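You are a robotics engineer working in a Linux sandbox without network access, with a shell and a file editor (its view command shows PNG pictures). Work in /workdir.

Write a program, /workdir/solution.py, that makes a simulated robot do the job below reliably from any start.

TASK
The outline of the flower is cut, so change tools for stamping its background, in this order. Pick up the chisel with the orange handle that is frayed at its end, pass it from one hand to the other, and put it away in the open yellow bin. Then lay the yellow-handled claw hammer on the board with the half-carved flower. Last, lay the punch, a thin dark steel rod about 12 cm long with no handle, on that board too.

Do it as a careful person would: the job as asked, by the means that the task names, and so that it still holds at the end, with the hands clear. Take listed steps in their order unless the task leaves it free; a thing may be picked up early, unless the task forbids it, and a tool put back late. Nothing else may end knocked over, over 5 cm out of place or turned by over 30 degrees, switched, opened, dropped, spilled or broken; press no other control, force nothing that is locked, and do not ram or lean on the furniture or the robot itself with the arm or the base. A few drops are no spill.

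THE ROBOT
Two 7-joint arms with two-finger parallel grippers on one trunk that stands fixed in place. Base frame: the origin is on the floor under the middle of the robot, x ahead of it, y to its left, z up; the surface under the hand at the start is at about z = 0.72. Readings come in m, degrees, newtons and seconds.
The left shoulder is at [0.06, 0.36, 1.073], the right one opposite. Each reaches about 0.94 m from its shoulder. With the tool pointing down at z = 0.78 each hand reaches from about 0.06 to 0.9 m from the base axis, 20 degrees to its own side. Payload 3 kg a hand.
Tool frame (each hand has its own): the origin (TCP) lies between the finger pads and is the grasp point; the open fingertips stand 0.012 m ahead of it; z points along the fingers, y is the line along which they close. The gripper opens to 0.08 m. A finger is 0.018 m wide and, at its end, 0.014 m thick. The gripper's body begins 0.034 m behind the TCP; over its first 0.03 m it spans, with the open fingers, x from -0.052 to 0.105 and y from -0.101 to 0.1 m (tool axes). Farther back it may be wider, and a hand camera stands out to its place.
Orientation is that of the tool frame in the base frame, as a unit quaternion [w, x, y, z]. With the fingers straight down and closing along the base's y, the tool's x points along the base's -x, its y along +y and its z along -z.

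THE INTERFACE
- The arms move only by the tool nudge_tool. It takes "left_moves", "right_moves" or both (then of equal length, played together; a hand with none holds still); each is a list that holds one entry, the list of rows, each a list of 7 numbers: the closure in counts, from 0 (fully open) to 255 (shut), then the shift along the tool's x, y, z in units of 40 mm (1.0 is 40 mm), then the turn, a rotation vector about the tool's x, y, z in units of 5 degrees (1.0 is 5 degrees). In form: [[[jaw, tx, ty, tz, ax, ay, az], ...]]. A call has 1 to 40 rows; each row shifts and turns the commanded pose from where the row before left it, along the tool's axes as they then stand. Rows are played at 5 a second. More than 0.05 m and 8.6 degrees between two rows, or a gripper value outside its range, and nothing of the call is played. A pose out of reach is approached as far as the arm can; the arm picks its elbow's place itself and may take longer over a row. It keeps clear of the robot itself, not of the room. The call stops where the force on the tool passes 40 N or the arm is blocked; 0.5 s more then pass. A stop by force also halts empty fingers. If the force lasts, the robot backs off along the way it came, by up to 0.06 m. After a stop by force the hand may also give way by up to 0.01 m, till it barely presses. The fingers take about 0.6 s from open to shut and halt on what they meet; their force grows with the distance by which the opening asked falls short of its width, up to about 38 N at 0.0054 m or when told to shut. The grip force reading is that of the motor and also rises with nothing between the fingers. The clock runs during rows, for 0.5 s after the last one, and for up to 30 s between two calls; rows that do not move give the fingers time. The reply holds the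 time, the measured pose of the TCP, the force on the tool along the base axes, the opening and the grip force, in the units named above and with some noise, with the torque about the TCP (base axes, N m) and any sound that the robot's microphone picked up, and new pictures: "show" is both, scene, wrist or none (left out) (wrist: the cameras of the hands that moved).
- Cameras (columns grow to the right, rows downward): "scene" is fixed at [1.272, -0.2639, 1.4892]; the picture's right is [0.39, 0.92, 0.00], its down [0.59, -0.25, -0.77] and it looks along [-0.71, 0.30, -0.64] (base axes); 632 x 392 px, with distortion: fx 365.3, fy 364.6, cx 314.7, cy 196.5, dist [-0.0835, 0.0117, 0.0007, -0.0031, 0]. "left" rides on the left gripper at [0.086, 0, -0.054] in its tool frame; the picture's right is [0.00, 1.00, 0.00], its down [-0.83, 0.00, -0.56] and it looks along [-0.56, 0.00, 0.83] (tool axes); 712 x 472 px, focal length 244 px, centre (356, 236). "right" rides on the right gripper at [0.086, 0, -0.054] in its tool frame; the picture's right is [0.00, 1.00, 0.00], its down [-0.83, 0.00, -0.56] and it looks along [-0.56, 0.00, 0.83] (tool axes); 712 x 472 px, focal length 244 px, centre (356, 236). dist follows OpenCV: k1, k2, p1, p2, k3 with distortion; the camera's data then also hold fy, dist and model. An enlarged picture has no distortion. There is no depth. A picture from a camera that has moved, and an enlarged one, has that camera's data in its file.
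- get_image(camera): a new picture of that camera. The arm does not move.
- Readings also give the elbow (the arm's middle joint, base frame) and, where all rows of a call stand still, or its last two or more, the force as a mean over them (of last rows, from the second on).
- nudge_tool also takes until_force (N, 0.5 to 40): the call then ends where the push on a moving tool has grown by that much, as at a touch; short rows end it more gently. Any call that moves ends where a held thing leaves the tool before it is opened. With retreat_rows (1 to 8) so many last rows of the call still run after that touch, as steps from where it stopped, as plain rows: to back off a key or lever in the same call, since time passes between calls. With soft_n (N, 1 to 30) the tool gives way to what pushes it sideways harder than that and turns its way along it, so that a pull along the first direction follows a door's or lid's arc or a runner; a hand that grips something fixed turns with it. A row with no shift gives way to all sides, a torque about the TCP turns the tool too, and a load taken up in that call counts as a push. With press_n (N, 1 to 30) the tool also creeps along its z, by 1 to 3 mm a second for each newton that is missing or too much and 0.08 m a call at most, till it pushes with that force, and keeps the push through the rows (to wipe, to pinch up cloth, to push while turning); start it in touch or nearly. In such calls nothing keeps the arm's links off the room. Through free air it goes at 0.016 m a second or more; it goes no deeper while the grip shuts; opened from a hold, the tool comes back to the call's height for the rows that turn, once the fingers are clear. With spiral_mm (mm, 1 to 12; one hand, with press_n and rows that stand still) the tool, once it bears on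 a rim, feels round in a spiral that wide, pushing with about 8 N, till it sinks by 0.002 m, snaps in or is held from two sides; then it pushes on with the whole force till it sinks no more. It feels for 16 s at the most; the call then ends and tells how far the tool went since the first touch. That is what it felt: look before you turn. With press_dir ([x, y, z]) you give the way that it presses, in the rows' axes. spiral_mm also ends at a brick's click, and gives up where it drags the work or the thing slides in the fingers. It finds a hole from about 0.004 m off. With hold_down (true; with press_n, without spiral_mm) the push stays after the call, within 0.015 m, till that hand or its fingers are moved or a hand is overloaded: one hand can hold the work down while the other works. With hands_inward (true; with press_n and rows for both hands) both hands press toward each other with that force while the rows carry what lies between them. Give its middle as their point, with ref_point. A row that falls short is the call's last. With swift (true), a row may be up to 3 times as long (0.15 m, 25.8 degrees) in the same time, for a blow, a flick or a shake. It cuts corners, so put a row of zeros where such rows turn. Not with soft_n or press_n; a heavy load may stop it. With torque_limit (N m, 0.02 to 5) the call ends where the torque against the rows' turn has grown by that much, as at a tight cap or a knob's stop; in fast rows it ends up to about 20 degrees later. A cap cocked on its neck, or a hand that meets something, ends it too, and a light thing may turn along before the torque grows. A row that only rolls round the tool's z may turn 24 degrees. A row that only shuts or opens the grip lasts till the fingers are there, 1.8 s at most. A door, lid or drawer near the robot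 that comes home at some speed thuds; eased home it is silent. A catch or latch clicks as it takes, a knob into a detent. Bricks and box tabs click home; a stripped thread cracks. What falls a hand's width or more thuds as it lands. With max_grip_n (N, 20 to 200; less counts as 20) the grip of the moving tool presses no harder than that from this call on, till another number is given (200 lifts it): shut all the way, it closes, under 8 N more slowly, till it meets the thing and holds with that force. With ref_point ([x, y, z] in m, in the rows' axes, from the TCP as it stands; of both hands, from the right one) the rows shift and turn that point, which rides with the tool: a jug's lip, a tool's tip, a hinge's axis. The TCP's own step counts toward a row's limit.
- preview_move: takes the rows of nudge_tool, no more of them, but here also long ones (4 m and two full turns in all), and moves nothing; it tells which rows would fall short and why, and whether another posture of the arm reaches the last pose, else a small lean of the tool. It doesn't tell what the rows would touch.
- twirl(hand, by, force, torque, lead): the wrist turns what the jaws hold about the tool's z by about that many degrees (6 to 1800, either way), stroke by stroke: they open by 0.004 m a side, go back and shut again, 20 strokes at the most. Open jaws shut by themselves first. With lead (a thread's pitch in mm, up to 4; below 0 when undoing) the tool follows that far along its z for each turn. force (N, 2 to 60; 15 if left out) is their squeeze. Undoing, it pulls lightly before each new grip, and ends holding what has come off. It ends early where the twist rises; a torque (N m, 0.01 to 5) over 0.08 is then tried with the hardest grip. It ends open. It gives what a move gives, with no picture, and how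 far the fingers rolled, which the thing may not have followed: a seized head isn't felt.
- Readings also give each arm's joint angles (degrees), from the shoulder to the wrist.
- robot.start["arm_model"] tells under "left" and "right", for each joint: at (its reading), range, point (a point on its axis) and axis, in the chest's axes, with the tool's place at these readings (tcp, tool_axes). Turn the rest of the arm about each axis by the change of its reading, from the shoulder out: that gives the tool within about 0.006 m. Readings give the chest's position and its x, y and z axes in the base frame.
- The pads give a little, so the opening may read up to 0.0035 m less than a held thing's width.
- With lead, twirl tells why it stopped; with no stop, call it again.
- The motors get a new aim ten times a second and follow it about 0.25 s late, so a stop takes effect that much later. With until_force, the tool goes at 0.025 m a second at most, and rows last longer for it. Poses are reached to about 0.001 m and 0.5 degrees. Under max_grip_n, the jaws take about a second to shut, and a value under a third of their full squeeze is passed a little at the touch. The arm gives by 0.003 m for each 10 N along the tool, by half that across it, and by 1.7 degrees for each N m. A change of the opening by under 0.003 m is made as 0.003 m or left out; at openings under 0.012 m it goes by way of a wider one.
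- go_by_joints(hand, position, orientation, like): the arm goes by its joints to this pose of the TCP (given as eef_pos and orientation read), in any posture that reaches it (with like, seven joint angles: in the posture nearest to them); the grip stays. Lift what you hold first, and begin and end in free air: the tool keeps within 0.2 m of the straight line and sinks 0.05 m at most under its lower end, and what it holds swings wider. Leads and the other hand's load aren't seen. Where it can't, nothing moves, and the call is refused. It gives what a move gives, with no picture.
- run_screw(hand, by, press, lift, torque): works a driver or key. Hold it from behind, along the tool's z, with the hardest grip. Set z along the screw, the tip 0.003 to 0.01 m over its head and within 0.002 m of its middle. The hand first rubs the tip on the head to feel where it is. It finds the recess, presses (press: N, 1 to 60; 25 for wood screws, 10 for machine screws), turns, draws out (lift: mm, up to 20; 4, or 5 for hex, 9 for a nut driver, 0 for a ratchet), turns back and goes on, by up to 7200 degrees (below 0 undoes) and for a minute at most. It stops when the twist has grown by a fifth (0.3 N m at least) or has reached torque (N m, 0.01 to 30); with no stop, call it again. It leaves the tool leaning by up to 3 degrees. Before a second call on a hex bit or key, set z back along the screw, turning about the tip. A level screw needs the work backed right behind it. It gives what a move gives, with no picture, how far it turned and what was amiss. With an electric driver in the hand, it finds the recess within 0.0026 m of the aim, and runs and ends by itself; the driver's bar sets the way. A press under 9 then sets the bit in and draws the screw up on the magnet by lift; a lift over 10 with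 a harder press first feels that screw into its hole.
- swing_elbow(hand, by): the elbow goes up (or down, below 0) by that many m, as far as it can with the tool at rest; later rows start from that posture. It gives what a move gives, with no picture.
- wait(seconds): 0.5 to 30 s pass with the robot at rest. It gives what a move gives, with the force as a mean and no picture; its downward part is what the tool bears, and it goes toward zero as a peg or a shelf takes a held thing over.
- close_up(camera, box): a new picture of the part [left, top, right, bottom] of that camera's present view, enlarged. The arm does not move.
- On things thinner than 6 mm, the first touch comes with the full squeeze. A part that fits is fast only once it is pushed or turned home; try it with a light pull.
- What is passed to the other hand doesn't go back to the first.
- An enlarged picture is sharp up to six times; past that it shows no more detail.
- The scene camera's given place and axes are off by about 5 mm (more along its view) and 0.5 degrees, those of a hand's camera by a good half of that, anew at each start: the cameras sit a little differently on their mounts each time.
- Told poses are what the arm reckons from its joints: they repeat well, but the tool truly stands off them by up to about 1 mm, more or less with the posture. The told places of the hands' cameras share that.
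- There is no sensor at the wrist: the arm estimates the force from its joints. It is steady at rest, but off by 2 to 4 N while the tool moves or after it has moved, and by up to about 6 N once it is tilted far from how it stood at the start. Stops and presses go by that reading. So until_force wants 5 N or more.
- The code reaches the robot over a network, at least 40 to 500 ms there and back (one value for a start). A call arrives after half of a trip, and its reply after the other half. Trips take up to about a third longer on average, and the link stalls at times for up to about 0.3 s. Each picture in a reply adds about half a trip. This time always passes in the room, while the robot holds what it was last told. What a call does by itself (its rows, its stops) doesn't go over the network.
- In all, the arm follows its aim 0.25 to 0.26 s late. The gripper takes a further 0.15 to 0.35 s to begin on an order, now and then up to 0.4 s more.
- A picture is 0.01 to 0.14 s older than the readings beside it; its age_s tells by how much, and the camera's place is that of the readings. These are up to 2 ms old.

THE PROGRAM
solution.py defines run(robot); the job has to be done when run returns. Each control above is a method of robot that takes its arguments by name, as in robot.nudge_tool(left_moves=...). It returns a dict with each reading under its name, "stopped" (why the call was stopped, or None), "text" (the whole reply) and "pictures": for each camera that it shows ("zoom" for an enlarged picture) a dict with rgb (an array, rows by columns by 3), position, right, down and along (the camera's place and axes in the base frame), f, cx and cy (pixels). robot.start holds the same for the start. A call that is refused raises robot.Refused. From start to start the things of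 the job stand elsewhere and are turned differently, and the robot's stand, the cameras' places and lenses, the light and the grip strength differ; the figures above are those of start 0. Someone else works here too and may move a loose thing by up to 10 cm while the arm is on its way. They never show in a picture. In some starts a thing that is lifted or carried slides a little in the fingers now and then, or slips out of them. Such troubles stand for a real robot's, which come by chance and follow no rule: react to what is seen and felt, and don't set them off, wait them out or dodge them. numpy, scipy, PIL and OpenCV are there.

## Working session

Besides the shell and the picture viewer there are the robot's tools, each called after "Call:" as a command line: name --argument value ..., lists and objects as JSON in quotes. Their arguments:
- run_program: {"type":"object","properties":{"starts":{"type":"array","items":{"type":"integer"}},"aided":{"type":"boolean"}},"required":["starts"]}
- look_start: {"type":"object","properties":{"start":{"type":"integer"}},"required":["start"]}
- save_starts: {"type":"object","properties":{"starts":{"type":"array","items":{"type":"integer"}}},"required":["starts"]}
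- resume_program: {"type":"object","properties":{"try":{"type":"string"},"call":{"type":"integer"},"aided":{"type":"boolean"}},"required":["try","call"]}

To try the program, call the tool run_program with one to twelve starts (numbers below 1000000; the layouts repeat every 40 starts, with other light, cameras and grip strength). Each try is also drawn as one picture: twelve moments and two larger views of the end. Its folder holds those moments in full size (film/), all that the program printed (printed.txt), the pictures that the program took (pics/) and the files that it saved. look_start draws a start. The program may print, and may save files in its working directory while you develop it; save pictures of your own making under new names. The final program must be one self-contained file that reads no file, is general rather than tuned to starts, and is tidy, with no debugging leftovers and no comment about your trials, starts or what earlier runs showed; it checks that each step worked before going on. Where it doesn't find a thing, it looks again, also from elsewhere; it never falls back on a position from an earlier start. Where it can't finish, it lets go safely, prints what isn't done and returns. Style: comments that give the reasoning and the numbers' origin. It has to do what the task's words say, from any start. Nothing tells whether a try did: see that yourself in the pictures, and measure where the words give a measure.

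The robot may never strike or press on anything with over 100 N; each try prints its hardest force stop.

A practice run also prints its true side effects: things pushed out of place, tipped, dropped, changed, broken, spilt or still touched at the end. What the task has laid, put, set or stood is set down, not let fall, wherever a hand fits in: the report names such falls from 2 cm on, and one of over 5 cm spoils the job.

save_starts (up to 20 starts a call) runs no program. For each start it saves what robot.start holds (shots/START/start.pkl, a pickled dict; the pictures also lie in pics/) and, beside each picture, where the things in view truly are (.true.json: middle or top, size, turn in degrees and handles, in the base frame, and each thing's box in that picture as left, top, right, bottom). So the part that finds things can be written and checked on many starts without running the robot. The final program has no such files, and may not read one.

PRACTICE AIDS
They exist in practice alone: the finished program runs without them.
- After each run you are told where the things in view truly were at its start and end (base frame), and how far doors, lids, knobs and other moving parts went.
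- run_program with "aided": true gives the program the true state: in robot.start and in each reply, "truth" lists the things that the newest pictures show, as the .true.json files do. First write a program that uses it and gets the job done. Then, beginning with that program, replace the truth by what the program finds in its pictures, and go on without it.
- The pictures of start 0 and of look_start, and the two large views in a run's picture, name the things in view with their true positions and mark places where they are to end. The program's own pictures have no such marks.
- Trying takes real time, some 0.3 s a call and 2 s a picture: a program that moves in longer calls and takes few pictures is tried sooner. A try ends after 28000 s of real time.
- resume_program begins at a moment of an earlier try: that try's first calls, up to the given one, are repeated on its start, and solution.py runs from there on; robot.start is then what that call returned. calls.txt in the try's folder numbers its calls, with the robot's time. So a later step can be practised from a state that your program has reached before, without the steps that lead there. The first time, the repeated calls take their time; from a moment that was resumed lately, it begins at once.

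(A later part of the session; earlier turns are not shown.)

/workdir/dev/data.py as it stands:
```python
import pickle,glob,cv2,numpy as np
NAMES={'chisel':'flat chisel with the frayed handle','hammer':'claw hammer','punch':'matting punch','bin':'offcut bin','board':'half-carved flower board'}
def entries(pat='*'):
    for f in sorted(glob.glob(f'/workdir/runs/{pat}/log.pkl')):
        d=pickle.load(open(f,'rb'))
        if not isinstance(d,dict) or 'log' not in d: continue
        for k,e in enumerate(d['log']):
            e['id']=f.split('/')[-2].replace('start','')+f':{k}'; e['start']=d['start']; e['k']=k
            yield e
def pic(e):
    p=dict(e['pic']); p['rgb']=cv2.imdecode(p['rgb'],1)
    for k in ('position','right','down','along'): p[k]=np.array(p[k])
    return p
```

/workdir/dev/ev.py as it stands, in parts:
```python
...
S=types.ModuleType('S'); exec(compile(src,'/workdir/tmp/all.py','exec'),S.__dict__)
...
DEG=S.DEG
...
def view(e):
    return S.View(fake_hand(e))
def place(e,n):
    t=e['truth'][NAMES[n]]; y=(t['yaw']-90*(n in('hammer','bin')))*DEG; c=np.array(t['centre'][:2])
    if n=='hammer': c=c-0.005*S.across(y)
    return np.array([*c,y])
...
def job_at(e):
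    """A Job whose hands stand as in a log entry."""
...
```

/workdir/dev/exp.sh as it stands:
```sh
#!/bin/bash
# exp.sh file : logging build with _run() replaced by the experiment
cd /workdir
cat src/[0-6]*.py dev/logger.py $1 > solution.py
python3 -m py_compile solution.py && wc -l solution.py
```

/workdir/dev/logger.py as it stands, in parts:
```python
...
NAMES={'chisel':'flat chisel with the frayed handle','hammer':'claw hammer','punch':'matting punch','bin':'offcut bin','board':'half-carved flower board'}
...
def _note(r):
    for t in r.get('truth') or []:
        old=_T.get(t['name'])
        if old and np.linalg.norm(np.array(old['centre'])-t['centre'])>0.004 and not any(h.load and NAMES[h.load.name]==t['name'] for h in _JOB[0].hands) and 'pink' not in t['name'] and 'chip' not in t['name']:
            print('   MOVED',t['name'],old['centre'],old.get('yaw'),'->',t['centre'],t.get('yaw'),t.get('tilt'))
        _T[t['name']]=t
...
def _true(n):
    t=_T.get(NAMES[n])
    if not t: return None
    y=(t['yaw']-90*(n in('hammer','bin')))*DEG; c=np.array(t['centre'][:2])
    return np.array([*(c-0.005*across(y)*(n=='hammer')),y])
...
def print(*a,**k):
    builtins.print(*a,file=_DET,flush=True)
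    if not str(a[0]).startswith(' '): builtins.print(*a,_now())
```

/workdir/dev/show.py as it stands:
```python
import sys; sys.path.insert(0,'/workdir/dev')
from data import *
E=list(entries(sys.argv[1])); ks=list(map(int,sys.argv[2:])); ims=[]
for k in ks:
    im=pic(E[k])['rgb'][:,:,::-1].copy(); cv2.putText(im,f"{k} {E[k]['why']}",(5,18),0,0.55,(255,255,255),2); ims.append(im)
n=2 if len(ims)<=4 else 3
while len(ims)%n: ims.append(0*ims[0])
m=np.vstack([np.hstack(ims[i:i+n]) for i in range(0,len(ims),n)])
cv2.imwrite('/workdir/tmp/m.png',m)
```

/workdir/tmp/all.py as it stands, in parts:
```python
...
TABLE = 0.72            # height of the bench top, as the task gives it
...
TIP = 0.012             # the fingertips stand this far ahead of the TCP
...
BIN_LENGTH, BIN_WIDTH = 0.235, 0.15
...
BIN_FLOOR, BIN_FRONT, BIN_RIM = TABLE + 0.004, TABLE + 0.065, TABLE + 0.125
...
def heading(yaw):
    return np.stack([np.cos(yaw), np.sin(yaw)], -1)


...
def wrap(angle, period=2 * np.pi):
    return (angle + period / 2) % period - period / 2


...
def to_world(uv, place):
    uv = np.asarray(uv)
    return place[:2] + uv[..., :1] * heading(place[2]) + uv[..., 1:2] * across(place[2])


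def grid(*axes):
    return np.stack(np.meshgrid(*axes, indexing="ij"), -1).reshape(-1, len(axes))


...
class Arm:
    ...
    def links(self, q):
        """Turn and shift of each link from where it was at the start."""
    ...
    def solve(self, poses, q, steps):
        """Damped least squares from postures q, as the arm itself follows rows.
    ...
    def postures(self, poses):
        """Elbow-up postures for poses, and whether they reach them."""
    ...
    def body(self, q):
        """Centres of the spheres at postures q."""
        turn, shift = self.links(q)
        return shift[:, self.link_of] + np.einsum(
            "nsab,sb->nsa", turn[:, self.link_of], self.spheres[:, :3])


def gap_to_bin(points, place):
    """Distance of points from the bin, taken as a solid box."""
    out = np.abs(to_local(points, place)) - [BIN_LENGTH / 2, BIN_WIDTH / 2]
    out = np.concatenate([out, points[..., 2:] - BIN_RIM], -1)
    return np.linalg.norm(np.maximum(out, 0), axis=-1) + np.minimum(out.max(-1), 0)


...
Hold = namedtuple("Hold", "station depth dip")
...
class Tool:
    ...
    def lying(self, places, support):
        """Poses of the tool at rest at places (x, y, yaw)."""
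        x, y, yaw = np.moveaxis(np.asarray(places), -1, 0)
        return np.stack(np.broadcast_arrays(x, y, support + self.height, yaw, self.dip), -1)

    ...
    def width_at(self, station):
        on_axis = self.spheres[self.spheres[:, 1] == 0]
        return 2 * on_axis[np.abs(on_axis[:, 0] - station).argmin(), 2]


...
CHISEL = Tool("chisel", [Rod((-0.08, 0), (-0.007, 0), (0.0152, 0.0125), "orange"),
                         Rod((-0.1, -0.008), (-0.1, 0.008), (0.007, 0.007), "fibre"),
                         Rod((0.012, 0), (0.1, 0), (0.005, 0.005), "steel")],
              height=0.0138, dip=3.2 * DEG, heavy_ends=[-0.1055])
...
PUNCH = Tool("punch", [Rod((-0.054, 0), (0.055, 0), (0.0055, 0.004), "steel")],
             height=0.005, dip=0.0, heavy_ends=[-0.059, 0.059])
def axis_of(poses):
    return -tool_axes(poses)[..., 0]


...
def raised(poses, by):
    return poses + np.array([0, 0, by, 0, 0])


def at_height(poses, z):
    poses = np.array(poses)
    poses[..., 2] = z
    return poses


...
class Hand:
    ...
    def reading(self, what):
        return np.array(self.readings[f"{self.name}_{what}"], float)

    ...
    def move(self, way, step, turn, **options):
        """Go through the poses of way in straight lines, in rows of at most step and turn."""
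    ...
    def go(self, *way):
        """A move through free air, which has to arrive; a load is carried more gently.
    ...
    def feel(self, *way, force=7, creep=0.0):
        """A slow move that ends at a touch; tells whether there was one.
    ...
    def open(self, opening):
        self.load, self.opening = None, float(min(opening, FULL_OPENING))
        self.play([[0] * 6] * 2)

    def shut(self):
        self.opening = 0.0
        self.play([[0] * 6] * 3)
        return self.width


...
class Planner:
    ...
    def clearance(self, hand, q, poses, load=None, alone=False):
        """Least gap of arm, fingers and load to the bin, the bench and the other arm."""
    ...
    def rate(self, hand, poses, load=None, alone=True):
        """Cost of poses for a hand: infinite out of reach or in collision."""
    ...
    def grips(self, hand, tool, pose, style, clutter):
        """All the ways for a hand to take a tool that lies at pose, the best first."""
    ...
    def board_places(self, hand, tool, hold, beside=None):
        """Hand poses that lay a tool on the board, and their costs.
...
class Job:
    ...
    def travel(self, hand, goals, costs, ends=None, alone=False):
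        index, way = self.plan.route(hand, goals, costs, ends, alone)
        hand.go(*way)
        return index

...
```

```bash
cd /workdir && cat > tmp/t.py <<'E'
import sys; sys.path.insert(0,'/workdir/dev')
from ev import *
E=list(entries('021_start76'))
for k in (13,14):
    e=E[k]; job=job_at(e); h=job.hands[0]
    if k==13:
        h.load=S.HAMMER; h.hold=S.Hold(*E[14]['hands'][0]['hold'])
    poses,costs=job.plan.board_places(h,S.HAMMER,h.hold)
    g=poses[costs.argmin()]
    for midp in (None,0):
        up=S.at_height(h.pose,0.85); over=S.at_height(g,0.85); mid=(up+over)/2
        if midp is not None: mid[4]=midp
        path=np.vstack([np.linspace(h.pose,up,3),np.linspace(up,mid,12),np.linspace(mid,over,12),np.linspace(over,g,3)])
        q=h.q[None]
        print('---',k,midp)
        for i,p in enumerate(path):
            q,r=h.arm.solve(p[None],q,12)
            if i%2==0 or not r[0]: print(p[:3],p[3:]/DEG,np.round(np.degrees(q[0])),r)
E
python3 tmp/t.py | head -90
```

```text
--- 13 None
[0.82 0.02 0.78] [-168.38   23.8 ] [  18.   70.   13.   56.  -40.   40. -119.] [ True]
[0.82 0.02 0.85] [-168.38   23.8 ] [  17.   61.   15.   62.  -39.   43. -121.] [ True]
[0.81 0.02 0.85] [-156.7    23.81] [  21.   62.   12.   59.  -38.   49. -109.] [ True]
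[0.79 0.01 0.85] [-133.34   23.82] [ 27.  67.   8.  47. -34.  64. -89.] [ True]
[ 0.78 -0.    0.85] [-109.98   23.84] [ 33.  81.  -3.  20. -21.  84. -75.] [False]
[ 0.77 -0.01  0.85] [-98.3   23.85] [ 34.  83.  -9.  17. -13.  89. -65.] [False]
[ 0.76 -0.01  0.85] [-86.62  23.86] [ 35.  83. -12.  15.  -7.  93. -55.] [False]
[ 0.76 -0.01  0.85] [-74.94  23.87] [ 35.  84. -13.  14.  -3.  96. -44.] [False]
[ 0.75 -0.02  0.85] [-63.26  23.88] [ 34.  84. -13.  13.   0.  99. -33.] [False]
[ 0.74 -0.02  0.85] [-51.58  23.89] [ 33.  84. -11.  12.   3. 101. -22.] [False]
[ 0.73 -0.03  0.85] [-39.9  23.9] [ 32.  83.  -8.  12.   4. 103. -10.] [False]
[ 0.73 -0.03  0.85] [-39.9  23.9] [ 32.  83.  -7.  12.   3. 103. -10.] [False]
[ 0.73 -0.03  0.85] [-28.23  23.91] [ 31.  83.  -4.  13.   4. 103.   2.] [False]
[ 0.72 -0.03  0.85] [-16.55  23.92] [ 29.  83.   0.  13.   5. 103.  13.] [False]
[ 0.71 -0.04  0.85] [-4.87 23.93] [ 28.  82.   4.  15.   6. 101.  25.] [False]
[ 0.7  -0.04  0.85] [ 6.81 23.94] [27. 81.  8. 17.  6. 99. 36.] [False]
[ 0.7  -0.05  0.85] [18.49 23.94] [24. 74. 11. 32.  6. 91. 47.] [False]
[ 0.68 -0.06  0.85] [41.85 23.96] [22. 58. 11. 62. 14. 69. 65.] [ True]
[ 0.67 -0.06  0.85] [65.21 23.98] [23. 49. 10. 80. 21. 51. 81.] [ True]
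[ 0.65 -0.07  0.85] [88.57 24.  ] [ 28.  43.   7.  92.  27.  35. 100.] [ True]
[ 0.65 -0.07  0.8 ] [88.57 24.  ] [27. 49.  8. 90. 28. 32. 98.] [ True]
--- 13 0
[0.82 0.02 0.78] [-168.38   23.8 ] [  18.   70.   13.   56.  -40.   40. -119.] [ True]
[0.82 0.02 0.85] [-168.38   23.8 ] [  17.   61.   15.   62.  -39.   43. -121.] [ True]
[0.81 0.02 0.85] [-156.7    21.63] [  20.   63.   13.   57.  -37.   51. -111.] [ True]
[0.79 0.01 0.85] [-133.34   17.31] [ 24.  69.  11.  44. -30.  66. -94.] [ True]
[ 0.78 -0.    0.85] [-109.98   12.98] [ 29.  79.   5.  23. -18.  81. -77.] [False]
[ 0.77 -0.01  0.85] [-98.3   10.82] [ 29.  74.   1.  32. -11.  78. -66.] [False]
[ 0.76 -0.01  0.85] [-86.62   8.65] [ 30.  78.  -1.  23.  -6.  83. -56.] [False]
[ 0.75 -0.02  0.85] [-63.26   4.33] [ 29.  86.  -1.  10.  -2.  89. -34.] [False]
[ 0.74 -0.02  0.85] [-51.58   2.16] [ 30.  89.  -0.  10.  -1.  91. -22.] [False]
[ 0.73 -0.03  0.85] [-39.9   0. ] [ 30.  92.  -0.  10.   0.  93. -10.] [False]
[ 0.73 -0.03  0.85] [-39.9   0. ] [ 30.  92.  -0.  10.   0.  93. -10.] [False]
[ 0.73 -0.03  0.85] [-28.23   2.18] [30. 91. -1. 10.  1. 94.  2.] [False]
[ 0.72 -0.03  0.85] [-16.55   4.36] [31. 90. -0. 10.  2. 95. 14.] [False]
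[ 0.71 -0.04  0.85] [-4.87  6.55] [31. 90. -0. 10.  3. 96. 26.] [False]
[ 0.7  -0.04  0.85] [6.81 8.73] [31. 90.  1. 10.  5. 98. 38.] [False]
[ 0.7  -0.05  0.85] [18.49 10.91] [30. 90.  2. 10.  6. 99. 49.] [False]
[ 0.69 -0.05  0.85] [30.17 13.09] [ 30.  92.   3.  10.   9. 100.  61.] [False]
[ 0.68 -0.06  0.85] [41.85 15.27] [ 30.  93.   4.  10.  11. 101.  72.] [False]
[ 0.67 -0.06  0.85] [53.53 17.45] [ 30.  95.   5.  10.  13. 102.  84.] [False]
[ 0.67 -0.06  0.85] [65.21 19.64] [ 30.  95.   5.  10.  15. 102.  95.] [False]
[ 0.66 -0.07  0.85] [76.89 21.82] [ 30.  95.   4.  10.  17. 102. 107.] [False]
[ 0.65 -0.07  0.85] [88.57 24.  ] [ 30.  95.   3.  10.  20. 101. 115.] [False]
[ 0.65 -0.07  0.85] [88.57 24.  ] [ 30.  95.   0.  10.  23. 101. 115.] [False]
[ 0.65 -0.07  0.8 ] [88.57 24.  ] [ 29.  95.  -2.  10.  25.  96. 115.] [False]
[ 0.65 -0.07  0.75] [88.57 24.  ] [ 29.  95.  -4.  10.  26.  91. 115.] [False]
--- 14 None
[ 0.6  -0.17  0.95] [-180.09   29.8 ] [  34.   37.   17.   90.  -49.   42. -101.] [ True]
[ 0.6  -0.17  0.85] [-180.09   29.8 ] [ 36.  46.  12.  88. -55.  36. -94.] [ True]
[ 0.6  -0.16  0.85] [-167.88   29.53] [ 39.  48.  11.  85. -52.  43. -85.] [ True]
[ 0.61 -0.16  0.85] [-143.45   29.01] [ 43.  52.   9.  74. -43.  59. -71.] [ True]
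[ 0.61 -0.15  0.85] [-119.03   28.48] [ 45.  60.   7.  57. -34.  76. -58.] [ True]
[ 0.62 -0.14  0.85] [-94.61  27.95] [ 48.  79.  -2.  22. -19.  98. -47.] [False]
[ 0.62 -0.13  0.85] [-82.4   27.69] [ 48.  81.  -6.  18. -10. 102. -38.] [False]
[ 0.62 -0.13  0.85] [-70.18  27.43] [ 46.  81.  -8.  16.  -5. 104. -27.] [False]
[ 0.62 -0.12  0.85] [-57.97  27.16] [ 44.  82.  -7.  15.  -1. 106. -17.] [False]
[ 0.63 -0.12  0.85] [-45.76  26.9 ] [ 42.  82.  -5.  15.   2. 107.  -6.] [False]
[ 0.63 -0.12  0.85] [-45.76  26.9 ] [ 42.  82.  -4.  15.   2. 107.  -5.] [False]
[ 0.63 -0.12  0.85] [-33.55  26.63] [ 39.  81.  -1.  15.   4. 107.   6.] [False]
[ 0.63 -0.11  0.85] [-21.34  26.37] [ 37.  81.   2.  16.   5. 105.  17.] [False]
[ 0.63 -0.11  0.85] [-9.13 26.11] [33. 71.  7. 36.  5. 95. 27.] [False]
[ 0.63 -0.1   0.85] [ 3.09 25.84] [32. 78.  9. 22.  7. 99. 39.] [False]
[ 0.64 -0.1   0.85] [15.3  25.58] [ 32.  87.  10.  10.  10. 103.  50.] [False]
[ 0.64 -0.09  0.85] [27.51 25.32] [ 32.  91.  11.  10.  12. 104.  61.] [False]
[ 0.64 -0.09  0.85] [39.72 25.05] [ 31.  94.  11.  10.  13. 105.  72.] [False]
[ 0.64 -0.09  0.85] [51.93 24.79] [ 31.  95.  10.  10.  14. 104.  83.] [False]
[ 0.65 -0.08  0.85] [64.14 24.53] [ 31.  95.   9.  10.  16. 103.  95.] [False]
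[ 0.65 -0.08  0.85] [76.36 24.26] [ 31.  95.   7.  10.  17. 102. 106.] [False]
[ 0.65 -0.07  0.85] [88.57 24.  ] [ 30.  95.   4.  10.  19. 101. 115.] [False]
[ 0.65 -0.07  0.85] [88.57 24.  ] [ 30.  95.   2.  10.  21. 101. 115.] [False]
[ 0.65 -0.07  0.8 ] [88.57 24.  ] [ 30.  95.  -1.  10.  23.  96. 115.] [False]
[ 0.65 -0.07  0.75] [88.57 24.  ] [ 29.  95.  -3.  10.  25.  91. 115.] [False]
--- 14 0
[ 0.6  -0.17  0.95] [-180.09   29.8 ] [  34.   37.   17.   90.  -49.   42. -101.] [ True]
[ 0.6  -0.17  0.85] [-180.09   29.8 ] [ 36.  46.  12.  88. -55.  36. -94.] [ True]
[ 0.6  -0.16  0.85] [-167.88   27.09] [ 38.  48.  12.  84. -49.  44. -88.] [ True]
[ 0.61 -0.16  0.85] [-143.45   21.67] [ 39.  52.  12.  74. -38.  58. -76.] [ True]
[ 0.61 -0.15  0.85] [-119.03   16.25] [ 38.  56.  12.  66. -28.  67. -61.] [ True]
[ 0.62 -0.14  0.85] [-94.61  10.84] [ 37.  57.  12.  63. -19.  69. -43.] [ True]
[ 0.62 -0.13  0.85] [-70.18   5.42] [ 35.  54.  11.  68. -12.  64. -23.] [ True]
[ 0.63 -0.12  0.85] [-45.76   0.  ] [35. 50.  8. 76. -7. 54. -2.] [ True]
[ 0.63 -0.12  0.85] [-33.55   2.18] [36. 51.  6. 74. -5. 58.  9.] [ True]
[ 0.63 -0.11  0.85] [-9.13  6.55] [37. 53.  3. 69.  1. 64. 29.] [ True]
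[ 0.64 -0.1   0.85] [15.3  10.91] [36. 53.  1. 68.  8. 65. 48.] [ True]
[ 0.64 -0.09  0.85] [39.72 15.27] [35. 51. -0. 73. 17. 61. 65.] [ True]
[ 0.65 -0.08  0.85] [64.14 19.64] [34. 47. -1. 82. 26. 51. 81.] [ True]
[ 0.65 -0.07  0.85] [88.57 24.  ] [35. 43. -1. 91. 36. 38. 95.] [ True]
[ 0.65 -0.07  0.8 ] [88.57 24.  ] [34. 49. -0. 89. 38. 34. 93.] [ True]
```

```bash
cd /workdir && cat tmp/x1.py; tail -30 runs/021_start67/calls.txt | cut -c1-150; tail -22 runs/021_start67/detail.txt | cut -c1-200; cat > tmp/t.py <<'E'
import sys; sys.path.insert(0,'/workdir/dev')
from ev import *
E=list(entries('021_start67'))
e=E[-1]; job=job_at(e); h=job.hands[0]
pose=S.PUNCH.lying(place(e,'punch'),S.TABLE)
st,yaw,p=S.grid([-0.042,0,0.042],np.arange(-180,181,10)*DEG,np.array([0,10,20,25,30,37,45])*DEG).T
P=np.column_stack([pose[:3]+st[:,None]*S.axis_of(pose)+[0,0,0.012],yaw,p])
q,r=h.arm.postures(P); g=job.plan.clearance(h,q,P,None,True)
for i in np.nonzero(r)[0]:
    if g[i]>-0.012: print(st[i],round(yaw[i]/DEG),round(p[i]/DEG),'skew',round(S.wrap(yaw[i]-pose[3],np.pi)/DEG),'gap %.3f'%g[i],np.round(np.degrees(q[i])))
E
python3 tmp/t.py
```

```text
def _run(robot):
    job=Job(robot); h=job.hands[0]; job.plan.bin=np.array([0.578,0.309,2.867]); job.plan.board=np.array([0.403,-0.08,1.46])
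    h.opening=0.0; h.load=CHISEL; h.hold=HANGING
    ways,c=job.plan.bin_ways(h,h.hold); i=np.abs(ways[:,1]-h.pose).sum(1).argmin(); way=ways[i]
    print(h.pose,np.degrees(h.q)); print(way)
    for a,b in zip(way[1:-2],way[2:-1]):
        for p in np.linspace(a,b,3)[1:]:
            st=h.move([p],0.02,4*DEG,until_force=14); r=robot.get_image(camera='left'); _note(r); t=_T[NAMES['chisel']]
            print(h.pose,h.reading('force'),h.width,t['centre'],t['tilt'],st and st[:100],np.degrees(h.q).round())
54 152.0 s nudge_tool
55 153.7 s nudge_tool
56 163.1 s nudge_tool
57 165.2 s nudge_tool
58 165.5 s get_image
59 170.6 s nudge_tool
60 174.0 s nudge_tool
61 175.6 s nudge_tool
62 177.1 s nudge_tool
63 178.9 s nudge_tool
64 180.5 s nudge_tool
65 180.7 s get_image
66 185.2 s nudge_tool
67 185.4 s get_image
68 188.3 s nudge_tool
69 188.5 s get_image
70 191.4 s nudge_tool
71 191.7 s get_image
72 194.5 s nudge_tool
73 194.7 s get_image
74 197.6 s nudge_tool
75 197.9 s get_image
76 200.7 s nudge_tool
77 200.9 s get_image
78 203.9 s nudge_tool
79 204.1 s get_image
80 206.9 s nudge_tool
81 207.2 s get_image
82 212.1 s nudge_tool
83 216.0 s nudge_tool
   MOVED claw hammer [0.593, -0.256, 0.843] -180.0 -> [0.594, -0.255, 0.752] 180.0 1
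  find_box board [ 0.597 -0.26   1.547] err [ 3.8  0.8 -0.3] t=180 pic 15
  confirm hammer OK s0.66 shown 1.00 d [-1.8 -1.2] 0.7 err [-3.2 -1.5  0.4] t=180 pic 15
  look_at_board hammer margin 0.009 t=180 pic 15
  tool_fits punch [0.933 0.27 ] s0.72 f0.59 | [0.932 0.269] s0.67 f0.50 err [0.3 1.6 0. ] t=185 pic 16
Once more: no hand can take the punch.
  tool_fits punch [0.933 0.271] s0.71 f0.61 | [0.909 0.541] s0.47 f0.00 err [-0.5  1.6  0. ] t=188 pic 17
Once more: no hand can take the punch.
  tool_fits punch [0.932 0.271] s0.72 f0.62 | [0.829 0.173] s0.46 f0.36 err [ 0.1  1.3 -0.1] t=191 pic 18
Once more: no hand can take the punch.
  tool_fits punch [0.932 0.27 ] s0.69 f0.57 | [0.909 0.539] s0.43 f0.00 err [0.7 1.5 0.2] t=194 pic 19
Once more: no hand can take the punch.
  tool_fits punch [0.933 0.27 ] s0.71 f0.61 | [0.91  0.544] s0.44 f0.28 err [ 0.2  1.7 -0. ] t=198 pic 20
Once more: no hand can take the punch.
  tool_fits punch [0.933 0.271] s0.72 f0.59 | [0.909 0.543] s0.41 f0.00 err [-0.6  1.8 -0.5] t=201 pic 21
Once more: no hand can take the punch.
  tool_fits punch [0.933 0.271] s0.72 f0.59 | [0.829 0.173] s0.46 f0.00 err [-0.1  1.9  0.3] t=204 pic 22
Once more: no hand can take the punch.
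  tool_fits punch [0.932 0.271] s0.69 f0.54 | [0.913 0.541] s0.46 f0.00 err [-0.6  1.4 -0. ] t=207 pic 23
Once more: no hand can take the punch.
Not done: laying the punch.
real 1056 cpu 55 t=216
```

```bash
cd /workdir && cat > tmp/t.py <<'E'
import sys; sys.path.insert(0,'/workdir/dev')
from ev import *
E=list(entries('021_start67'))
e=E[-1]; job=job_at(e); h=job.hands[0]
pose=S.PUNCH.lying(place(e,'punch'),S.TABLE)
st,yaw,p=S.grid([-0.042,0,0.042],np.arange(-270,271,10)*DEG,np.array([-20,0,10,20,25,30,37,45,52])*DEG).T
P=np.column_stack([pose[:3]+st[:,None]*S.axis_of(pose)+[0,0,0.012],yaw,p])
q,r=h.arm.postures(P); g=job.plan.clearance(h,q,P,None,True)
print(pose,job.plan.bin,r.sum())
for i in np.nonzero(r)[0]:
    c=h.arm.body(q[i:i+1])[0]; gb=S.gap_to_bin(c,job.plan.bin)-h.arm.spheres[:,3]
    if g[i]>-0.04: print(st[i],round(yaw[i]/DEG),round(p[i]/DEG),'skew',round(S.wrap(yaw[i]-pose[3],np.pi)/DEG),'gap %.3f'%g[i],gb.argmin(),np.round(np.degrees(q[i])))
E
python3 tmp/t.py; python3 dev/show.py 021_start67 16
```

```text
[ 0.93  0.27  0.72 -1.76  0.  ] [0.66 0.24 3.01] 32
0.0 140 52 skew 61 gap -0.039 9 [ -9.  95.  40.  33.  13.  23. 106.]
```

View /workdir/runs/021_start67/film.png

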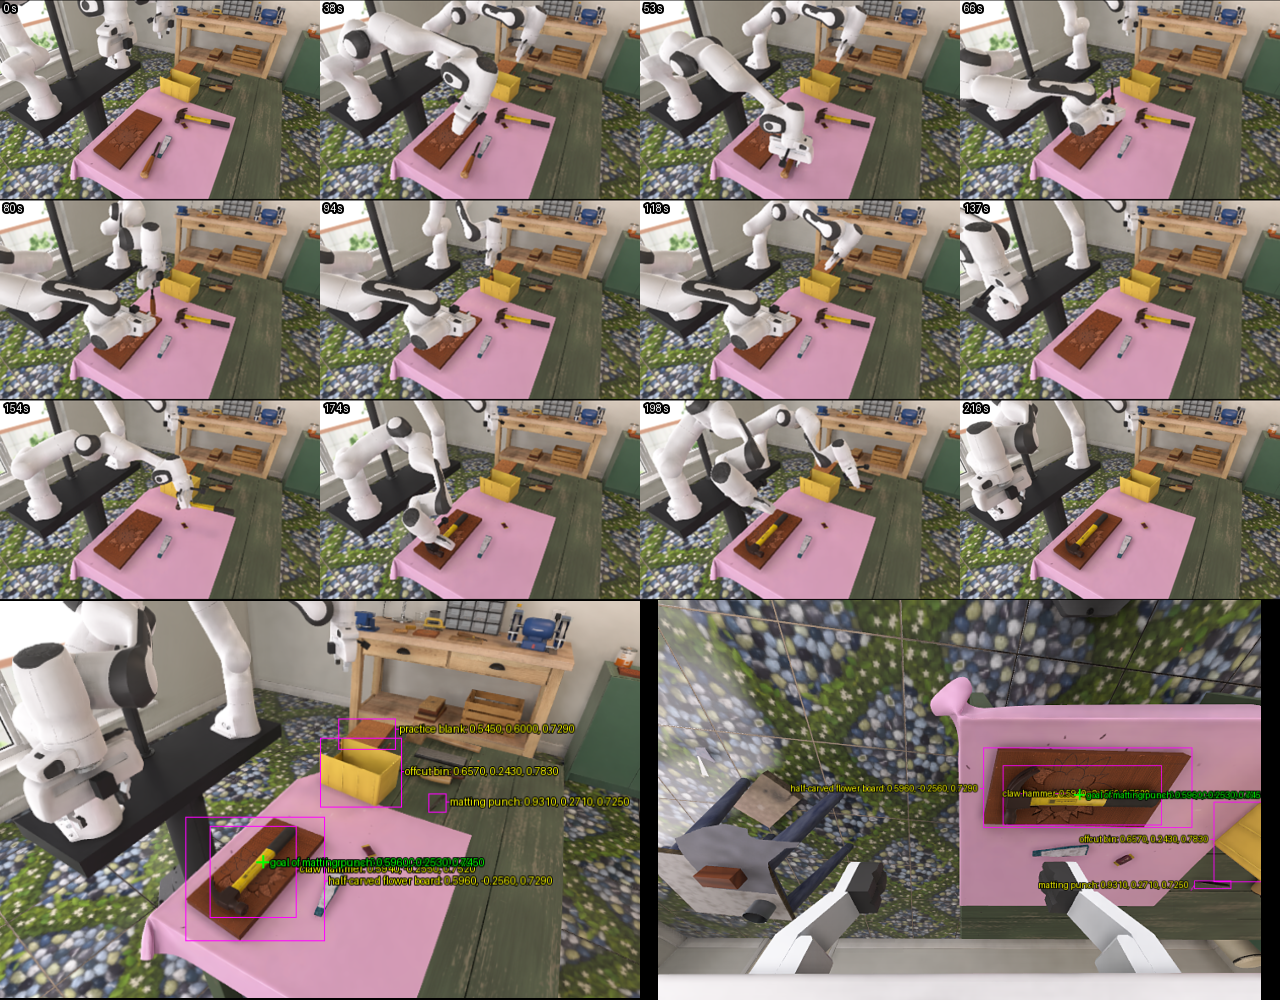

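```bash
cd /workdir && cat > tmp/t.py <<'E'
import sys; sys.path.insert(0,'/workdir/dev')
from ev import *
from scipy.optimize import minimize
E=list(entries('021_start67'))
e=E[-1]; job=job_at(e); h=job.hands[0]; A=h.arm
pose=S.PUNCH.lying(place(e,'punch'),S.TABLE); binp=place(e,'bin')
def fk(q):
    t,s=A.links(q[None]); return s[0,6]+t[0,6]@A.tcp, t[0,6]@A.tool
def gaps(q):
    c=A.body(q[None])[0]; r=A.spheres[:,3]
    return np.r_[S.gap_to_bin(c,binp)-r, c[:,2]-r-S.TABLE]
rng=np.random.default_rng(0)
for st in (-0.05,0,0.05):
  for mode in ('any','level'):
    tgt=pose[:3]+st*S.axis_of(pose)+[0,0,0.012]; res=[]
    for it in range(25):
        q0=np.radians([rng.uniform(-10,20),75,rng.uniform(-60,60),30,rng.uniform(-60,60),60,rng.uniform(-200,110)])
        cons=[dict(type='eq',fun=lambda x:fk(x[:7])[0]-tgt),dict(type='ineq',fun=lambda x:gaps(x[:7])-x[7])]
        if mode=='level': cons.append(dict(type='eq',fun=lambda x:fk(x[:7])[1][2,1]))
        r=minimize(lambda x:-x[7],np.r_[q0,0],method='SLSQP',constraints=cons,bounds=[*(A.limits+[0.07,-0.07]),(-1,1)],options=dict(maxiter=60))
        if np.linalg.norm(fk(r.x[:7])[0]-tgt)<0.001: res.append((gaps(r.x[:7]).min(),r.x[:7]))
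    res.sort(key=lambda r:-r[0])
    for g,q in res[:3]:
        R=fk(q)[1]; print(st,mode,'%.3f'%g,np.round(np.degrees(q)),'z',R[:,2],'y',R[:,1],'x',R[:,0])
E
python3 tmp/t.py
```

```text
-0.05 any -0.035 [-3. 95. 23. 29. 24. 14.  7.] z [ 0.71 -0.3  -0.63] y [-0.37  0.6  -0.71] x [-0.59 -0.74 -0.32]
-0.05 any -0.035 [-3. 95. 22. 29. 24. 14.  4.] z [ 0.71 -0.3  -0.64] y [-0.34  0.65 -0.68] x [-0.62 -0.7  -0.36]
-0.05 any -0.035 [ -3.  95.  23.  29.  24.  14. -19.] z [ 0.71 -0.3  -0.63] y [-0.07  0.87 -0.49] x [-0.7  -0.4  -0.59]
-0.05 level -0.028 [  9.  95. -23.  29. 156.  33.  42.] z [ 0.92 -0.36 -0.15] y [-0.36 -0.93  0.  ] x [ 0.14 -0.05  0.99]
-0.05 level -0.036 [ -4.  95.  26.  30.  27.  13. 115.] z [ 0.73 -0.32 -0.61] y [-0.41 -0.91 -0.  ] x [ 0.55 -0.25  0.8 ]
-0.05 level -0.037 [ -4.  95.  26.  30.  27.  13. 115.] z [ 0.73 -0.32 -0.61] y [-0.4  -0.91 -0.  ] x [ 0.55 -0.25  0.79]
0 any -0.024 [  2.  95.  -0.  27. 110.  38.  75.] z [ 0.76 -0.61 -0.23] y [-0.53 -0.78  0.33] x [0.38 0.13 0.92]
0 any -0.028 [  3.  95.  -2.  25. 103.  37.  89.] z [ 0.72 -0.61 -0.31] y [-0.47 -0.77  0.42] x [0.5  0.16 0.85]
0 any -0.035 [ -6.  95.  34.  30.  53.  26. 113.] z [ 0.68 -0.59 -0.42] y [-0.32 -0.77  0.56] x [0.66 0.25 0.71]
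0 level -0.023 [  7.  95. -16.  28. 126.  43.  56.] z [ 0.75 -0.62 -0.22] y [-0.63 -0.77 -0.  ] x [ 0.17 -0.14  0.98]
0 level -0.035 [ 6. 93. -1. 27.  4. 27. -5.] z [ 0.55 -0.08 -0.83] y [ 0.14  0.99 -0.  ] x [-0.82  0.11 -0.56]
0 level -0.035 [ 6. 93. -1. 27.  4. 27. -5.] z [ 0.55 -0.08 -0.83] y [0.14 0.99 0.  ] x [-0.82  0.11 -0.56]
0.05 any -0.027 [11. 92. -5. 27. 15. 30.  7.] z [ 0.51 -0.15 -0.85] y [-0.04  0.98 -0.19] x [-0.86 -0.13 -0.49]
0.05 any -0.027 [ 16.  94. -29.  27.  65.  33.  13.] z [ 0.52 -0.31 -0.79] y [-0.39  0.74 -0.55] x [-0.76 -0.6  -0.26]
0.05 any -0.027 [ 13.  93. -16.  27.  41.  31.  17.] z [ 0.51 -0.25 -0.82] y [-0.35  0.81 -0.46] x [-0.79 -0.52 -0.33]
0.05 level -0.027 [10. 92. -2. 27.  5. 30. -5.] z [ 0.51 -0.1  -0.85] y [0.2  0.98 0.  ] x [-0.84  0.17 -0.52]
0.05 level -0.027 [10. 92. -2. 27.  5. 30. -5.] z [ 0.51 -0.1  -0.85] y [ 0.2   0.98 -0.  ] x [-0.84  0.17 -0.52]
0.05 level -0.027 [10. 92. -2. 27.  6. 30. -6.] z [ 0.51 -0.11 -0.85] y [0.21 0.98 0.  ] x [-0.83  0.18 -0.52]
```

```bash
cd /workdir && cat > tmp/x2.py <<'E'

def _run(robot):
    job=Job(robot); L,R=job.hands; plan=job.plan
    def tr(n,h):
        _note(robot.get_image(camera=h.name)); t=_T[NAMES[n]]; return t
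    _note(robot.get_image(camera='scene'))
    plan.bin=_true('bin'); plan.board=_true('board')
    for tool,h,tests in ((PUNCH,L,[(0,90,0),(0,0,0),(0.04,90,20)]),(CHISEL,R,[(-0.04,90,0),(-0.04,180,0),(0.06,90,0)])):
        for station,ang,pitch in tests:
            job.view(_true(tool.name)[:2],0.3); t=tr(tool.name,h); pl=_true(tool.name)
            pose=tool.lying(pl,TABLE); spot=pose[:3]+station*axis_of(pose)+[0,0,tool.width_at(station)/2+TIP]
            poses=np.array([[*spot,y,pitch*DEG] for y in np.arange(-180,181,30)*DEG])
            h.shut()
            i=job.travel(h,raised(poses,0.03),plan.rate(h,poses),poses)
            h.feel(raised(poses[i],-0.012),creep=0.02)
            d=0.04*heading(pl[2]+ang*DEG)
            if ang==90 and d[0]>0: d=-d
            print('pressed',h.reading('force'),h.pose)
            st=h.move([h.pose+[*d,-0.001,0,0]],0.005,DEG); F=h.reading('force')
            h.go(raised(h.pose,0.08)); t2=tr(tool.name,h)
            print(tool.name,station,ang,pitch,'want',d,'got',np.subtract(t2['centre'],t['centre']),t['yaw'],t2['yaw'],F,st)
    # slide the bin by a side wall
    h=L; job.view(plan.bin[:2],0.4); t=tr('bin',h); b=_true('bin'); h.open(0.03)
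    poses=np.array([[*to_world([0,s*(BIN_WIDTH/2-0.002)],b),BIN_RIM-0.015,y,0] for s in (-1,1) for y in b[2]%np.pi+np.array([-2,-1,0,1])*np.pi])
    i=job.travel(h,raised(poses,0.06),plan.rate(h,raised(poses,0.06))); h.feel(poses[i]); h.shut()
    for d in ([-0.06,0],[0.06,0],[0,-0.05],[0,0.05]):
        st=h.move([h.pose+[*d,0,0,0]],0.008,DEG); t2=tr('bin',h); print('bin',d,np.subtract(t2['centre'],t['centre']),t2['yaw']-t['yaw'],t2['tilt'],h.reading('force'),h.width,st)
    h.open(0.03); h.go(raised(h.pose,0.1))
E
dev/exp.sh tmp/x2.py
```

```text
1603 solution.py
```

Call:
run_program --starts '[63,64]' --aided true

```text
start 63: the program ran to its end; ended at 138 s after 83 calls; force stops 0; side effects: none; picture: runs/022_start63/film.png
truly, at the start (base frame, m): flat chisel with the frayed handle middle [0.776, -0.325, 0.734], turned 100.0 degrees; offcut bin middle [0.554, 0.285, 0.783], turned -84.0 degrees; claw hammer middle [0.897, 0.041, 0.734], turned 102.0 degrees; half-carved flower board middle [0.556, -0.228, 0.729], turned -90.0 degrees; matting punch middle [0.838, 0.208, 0.725], turned 77.0 degrees; folded sanding pad middle [0.788, -0.219, 0.724]; pink table cover middle [0.691, -0.225, 0.699], its own corners [[1.068, -0.503, 0.595], [1.068, 0.17, 0.72], [0.446, 0.158, 0.595], [0.412, -0.533, 0.56]], 76% lying open
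truly, at the end (base frame, m): flat chisel with the frayed handle middle [0.769, -0.365, 0.734], turned 132.0 degrees; offcut bin middle [0.545, 0.286, 0.783], turned -85.0 degrees; claw hammer middle [0.897, 0.041, 0.734], turned 102.0 degrees; half-carved flower board middle [0.556, -0.228, 0.729], turned -90.0 degrees; matting punch middle [0.779, 0.252, 0.725], turned 99.0 degrees; folded sanding pad middle [0.788, -0.219, 0.724]; pink table cover middle [0.691, -0.226, 0.7], its own corners [[1.068, -0.501, 0.595], [1.063, 0.172, 0.72], [0.461, 0.157, 0.602], [0.415, -0.54, 0.561]], 75% lying open; wood chip middle [0.51, 0.405, 0.721], turned -105.0 degrees; wood chip middle [0.62, 0.395, 0.721], turned -161.0 degrees; pencil middle [0.655, 0.51, 0.724], turned 93.0 degrees; wrapped sweet middle [0.821, -0.048, 0.726], turned 141.0 degrees; practice blank middle [0.545, 0.6, 0.729], turned 92.0 degrees; gouge middle [0.846, 0.404, 0.732], turned -179.0 degrees; narrow chisel middle [0.881, 0.451, 0.732], turned -174.0 degrees; diamond honing plate middle [0.87, 0.575, 0.728], turned -180.0 degrees
truly, parts that move: right bench drawer slides from 0 (shut) to 300 (open) mm: 0 at the start, 0 to 0 on the way, 0 at the end
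pressed [-1.8  0.7  1.3] [ 0.838  0.208  0.743  1.047 -0.   ] t=13
punch 0 90 0 want [-0.039  0.009] got [-0.034  0.008  0.   ] 77.0 86.0 [ 0.  -1.1  2. ] None t=17
pressed [-0.9 -0.8  0.7] [ 0.804  0.216  0.743 -3.142  0.004] t=35
punch 0 0 0 want [0.003 0.04 ] got [0.002 0.034 0.   ] 86.0 86.0 [-1.1 -0.9  2.5] None t=39
pressed [-1.6  0.   3.2] [ 0.809  0.29   0.744 -1.571  0.345] t=54
punch 0.04 90 20 want [-0.04   0.003] got [-0.027  0.002  0.   ] 86.0 99.0 [-0.6 -1.7  1.7] None t=57
pressed [ 0.3 -0.2  0.7] [ 0.784 -0.363  0.764 -1.571  0.004] t=71
chisel -0.04 90 0 want [-0.039 -0.007] got [-0.018 -0.003  0.   ] 100.0 99.0 [0.3 0.6 0.3] None t=74
pressed [-0.3 -0.1  0.5] [ 0.765 -0.367  0.764 -1.565 -0.004] t=88
chisel -0.04 180 0 want [ 0.006 -0.04 ] got [ 0.005 -0.037  0.   ] 99.0 101.0 [-0.2  1.6  2.9] None t=92
pressed [-0.6 -0.4 -0.4] [ 0.753 -0.306  0.747 -1.568 -0.   ] t=105
chisel 0.06 90 0 want [-0.039 -0.008] got [0.005 0.    0.   ] 101.0 132.0 [1.5 0.5 1. ] None t=109
bin [-0.06, 0] [-0.06  0.    0.  ] 0.0 0 [-0.3  1.2  0.9] 0.0031 None t=127
bin [0.06, 0] [-0.001 -0.001  0.   ] 0.0 0 [-2.4  1.   2.5] 0.0031 None t=130
bin [0, -0.05] [ 0.   -0.05  0.  ] 0.0 0 [-2.3  2.   2.7] 0.0031 None t=132
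bin [0, 0.05] [0. 0. 0.] 0.0 0 [-2.5 -1.   1.5] 0.0031 None t=135
real 786 cpu 5 t=138 t=138

start 64: the program ran to its end; ended at 138 s after 83 calls; force stops 0; side effects: none; picture: runs/022_start64/film.png
truly, at the start (base frame, m): flat chisel with the frayed handle middle [0.777, -0.275, 0.734], turned 100.0 degrees; offcut bin middle [0.565, 0.316, 0.783], turned -98.0 degrees; claw hammer middle [0.897, 0.091, 0.734], turned 102.0 degrees; half-carved flower board middle [0.591, -0.193, 0.729], turned -91.0 degrees; matting punch middle [0.788, 0.28, 0.725], turned 47.0 degrees
truly, at the end (base frame, m): flat chisel with the frayed handle middle [0.753, -0.317, 0.734], turned 129.0 degrees; offcut bin middle [0.559, 0.319, 0.783], turned -95.0 degrees; claw hammer middle [0.897, 0.091, 0.734], turned 102.0 degrees; half-carved flower board middle [0.591, -0.193, 0.729], turned -91.0 degrees; matting punch middle [0.776, 0.334, 0.725], turned 54.0 degrees; folded sanding pad middle [0.785, -0.169, 0.724]; pink table cover middle [0.69, -0.175, 0.699], its own corners [[1.066, -0.452, 0.595], [1.067, 0.218, 0.72], [0.444, 0.207, 0.595], [0.413, -0.484, 0.56]], 76% lying open; wood chip middle [0.62, 0.445, 0.721], turned -161.0 degrees; wood chip middle [0.51, 0.455, 0.721], turned -105.0 degrees; pencil middle [0.655, 0.56, 0.724], turned 93.0 degrees; wrapped sweet middle [0.819, 0.002, 0.726], turned 140.0 degrees; practice blank middle [0.545, 0.65, 0.729], turned 92.0 degrees; gouge middle [0.846, 0.454, 0.732], turned -179.0 degrees
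pressed [0.2 0.2 0.8] [ 0.788  0.28   0.743 -3.142  0.006] t=16
punch 0 90 0 want [-0.029  0.027] got [-0.023  0.022  0.   ] 47.0 47.0 [ 0.7 -0.2  1.9] None t=20
pressed [-0.4  0.6 -1. ] [ 0.765  0.302  0.742 -3.144 -0.004] t=32
punch 0 0 0 want [0.027 0.029] got [0.021 0.023 0.   ] 47.0 47.0 [ 0.4 -3.1  2.1] None t=36
pressed [-0.2 -0.3  1.9] [ 0.814  0.354  0.744 -1.575  0.344] t=51
punch 0.04 90 20 want [-0.029  0.027] got [-0.01   0.009  0.   ] 47.0 54.0 [ 0.8  0.1 -0.3] None t=55
pressed [-0.8 -1.   1.7] [ 0.785 -0.314  0.764 -1.571  0.   ] t=69
chisel -0.04 90 0 want [-0.039 -0.007] got [-0.017 -0.003  0.   ] 100.0 99.0 [ 1.7 -0.8 -0.3] None t=73
pressed [ 0.4 -2.1  1.8] [ 0.767 -0.318  0.764 -1.571 -0.001] t=86
chisel -0.04 180 0 want [ 0.006 -0.04 ] got [ 0.007 -0.037  0.   ] 99.0 98.0 [0.6 0.1 3.5] None t=90
pressed [ 0.2 -0.7  1.8] [ 0.76  -0.255  0.743 -1.568  0.003] t=104
chisel 0.06 90 0 want [-0.04  -0.006] got [-0.014 -0.002  0.   ] 98.0 129.0 [ 1.7 -1.3  3.6] None t=108
bin [-0.06, 0] [-0.06   0.001  0.   ] 0.0 0 [1.4 1.  1.9] 0.003 None t=127
bin [0.06, 0] [0.001 0.001 0.   ] 0.0 0 [-0.9  0.9  2.4] 0.0033 None t=129
bin [0, -0.05] [ 0.001 -0.05   0.   ] 0.0 0 [1.6 0.1 2.5] 0.0033 None t=132
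bin [0, 0.05] [0.001 0.001 0.   ] 0.0 0 [ 0.2 -0.6  1. ] 0.0033 None t=134
real 830 cpu 5 t=138 t=138
```

```bash
cd /workdir && cat > tmp/t.py <<'E'
import sys; sys.path.insert(0,'/workdir/dev')
from ev import *
E=list(entries('021_start67'))
e=E[-1]; job=job_at(e); h=job.hands[0]; b=place(e,'bin')
pose=S.PUNCH.lying(place(e,'punch'),S.TABLE)
st,yaw,p=S.grid([-0.042,0,0.042],np.arange(-180,181,10)*DEG,np.array([0,10,20,25,30,37,45,52])*DEG).T
P=np.column_stack([pose[:3]+st[:,None]*S.axis_of(pose)+[0,0,0.018],yaw,p])
q,r=h.arm.postures(P)
for i in np.nonzero(r)[0]: print(st[i],round(yaw[i]/DEG),round(p[i]/DEG),'skew',round(S.wrap(yaw[i]-pose[3],np.pi)/DEG),np.round(np.degrees(q[i])))
for d in (0.04,0.06,0.08,0.1):
  for a in range(90,360,45):
    job.plan.bin=b+[*d*S.heading(a*DEG),0]
    g=job.plan.clearance(h,q,P,None,True); g=np.where(r,g,-1); i=g.argmax()
    t0=time.time(); G=job.plan.grips(h,S.PUNCH,pose,S.BY_SHANK,lambda p:0*p[...,0])
    print(d,a,'gap %.3f'%g[i],st[i],round(yaw[i]/DEG),round(p[i]/DEG),len(G),round(time.time()-t0,2))
E
python3 tmp/t.py
```

```text
-0.042 -180 37 skew -79 [   4.   92.   -3.   29.   -1.   23. -174.]
-0.042 -180 45 skew -79 [   5.   89.   -5.   39.   -0.    7. -173.]
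-0.042 -180 52 skew -79 [   6.   92.   -8.   37.    1.   -1. -171.]
-0.042 -170 45 skew -69 [  10.   90.  -18.   38.   -2.   11. -151.]
-0.042 -170 52 skew -69 [  14.   93.  -29.   39.    2.    3. -145.]
-0.042 -160 45 skew -59 [  13.   92.  -27.   34.   -6.   18. -132.]
-0.042 -160 52 skew -59 [  18.   94.  -40.   38.   -2.   10. -124.]
0.0 -180 37 skew -79 [   8.   86.   -5.   40.   -2.   18. -169.]
0.0 -180 45 skew -79 [  10.   86.   -9.   44.   -1.    5. -166.]
0.0 -180 52 skew -79 [  12.   89.  -14.   43.    2.   -3. -164.]
0.0 -170 37 skew -69 [  11.   88.  -13.   37.   -4.   22. -152.]
0.0 -170 45 skew -69 [  15.   87.  -22.   44.   -3.    9. -145.]
0.0 -170 52 skew -69 [  20.   91.  -33.   45.    2.    2. -139.]
0.0 -160 45 skew -59 [  18.   89.  -29.   40.   -7.   17. -127.]
0.0 -160 52 skew -59 [  23.   92.  -41.   43.   -3.   10. -119.]
0.0 -150 52 skew -49 [  22.   94.  -42.   34.  -10.   24. -106.]
0.0 140 52 skew 61 [-10.  93.  40.  37.  14.  21. 105.]
0.042 -180 37 skew -79 [  12.   85.   -8.   43.   -2.   17. -164.]
0.042 -180 45 skew -79 [  15.   85.  -13.   47.   -1.    5. -160.]
0.042 -180 52 skew -79 [  18.   88.  -20.   46.    3.   -4. -157.]
0.042 -170 37 skew -69 [  15.   86.  -15.   39.   -5.   21. -147.]
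0.042 -170 45 skew -69 [  20.   86.  -25.   46.   -4.   10. -139.]
0.042 -170 52 skew -69 [  25.   90.  -36.   47.    2.    2. -133.]
0.042 -160 37 skew -59 [  17.   93.  -23.   27.   -3.   32. -134.]
0.042 -160 45 skew -59 [  22.   88.  -31.   41.   -8.   18. -123.]
0.042 -160 52 skew -59 [  27.   91.  -43.   45.   -5.   12. -114.]
0.042 -150 52 skew -49 [  25.   94.  -42.   35.  -11.   26. -103.]
0.04 90 gap -0.042 0.042 -160 37 0 0.23
0.04 135 gap -0.043 0.0 140 52 0 0.21
0.04 180 gap -0.032 0.0 140 52 0 0.2
0.04 225 gap -0.007 0.0 140 52 0 0.17
0.04 270 gap -0.003 0.0 140 52 0 0.19
0.04 315 gap -0.023 0.0 140 52 0 0.2
0.06 90 gap -0.024 0.042 -160 37 0 0.19
0.06 135 gap -0.040 -0.042 -180 37 0 0.21
0.06 180 gap -0.024 0.0 140 52 0 0.3
0.06 225 gap 0.003 0.0 140 52 0 0.36
0.06 270 gap 0.010 0.0 140 52 0 0.22
0.06 315 gap -0.018 0.0 140 52 0 0.23
0.08 90 gap -0.022 0.042 -160 37 0 0.21
0.08 135 gap -0.026 -0.042 -180 37 0 0.2
0.08 180 gap -0.008 0.0 140 52 0 0.2
0.08 225 gap 0.011 0.0 140 52 0 0.19
0.08 270 gap 0.011 0.0 140 52 0 0.17
0.08 315 gap -0.018 0.0 140 52 0 0.2
0.1 90 gap -0.007 0.042 -150 52 0 0.21
0.1 135 gap -0.006 0.042 -160 37 0 0.21
0.1 180 gap 0.011 0.0 140 52 0 0.2
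0.1 225 gap 0.011 0.0 140 52 0 0.2
0.1 270 gap 0.011 0.0 140 52 0 0.2
0.1 315 gap -0.017 0.0 140 52 0 0.2
```

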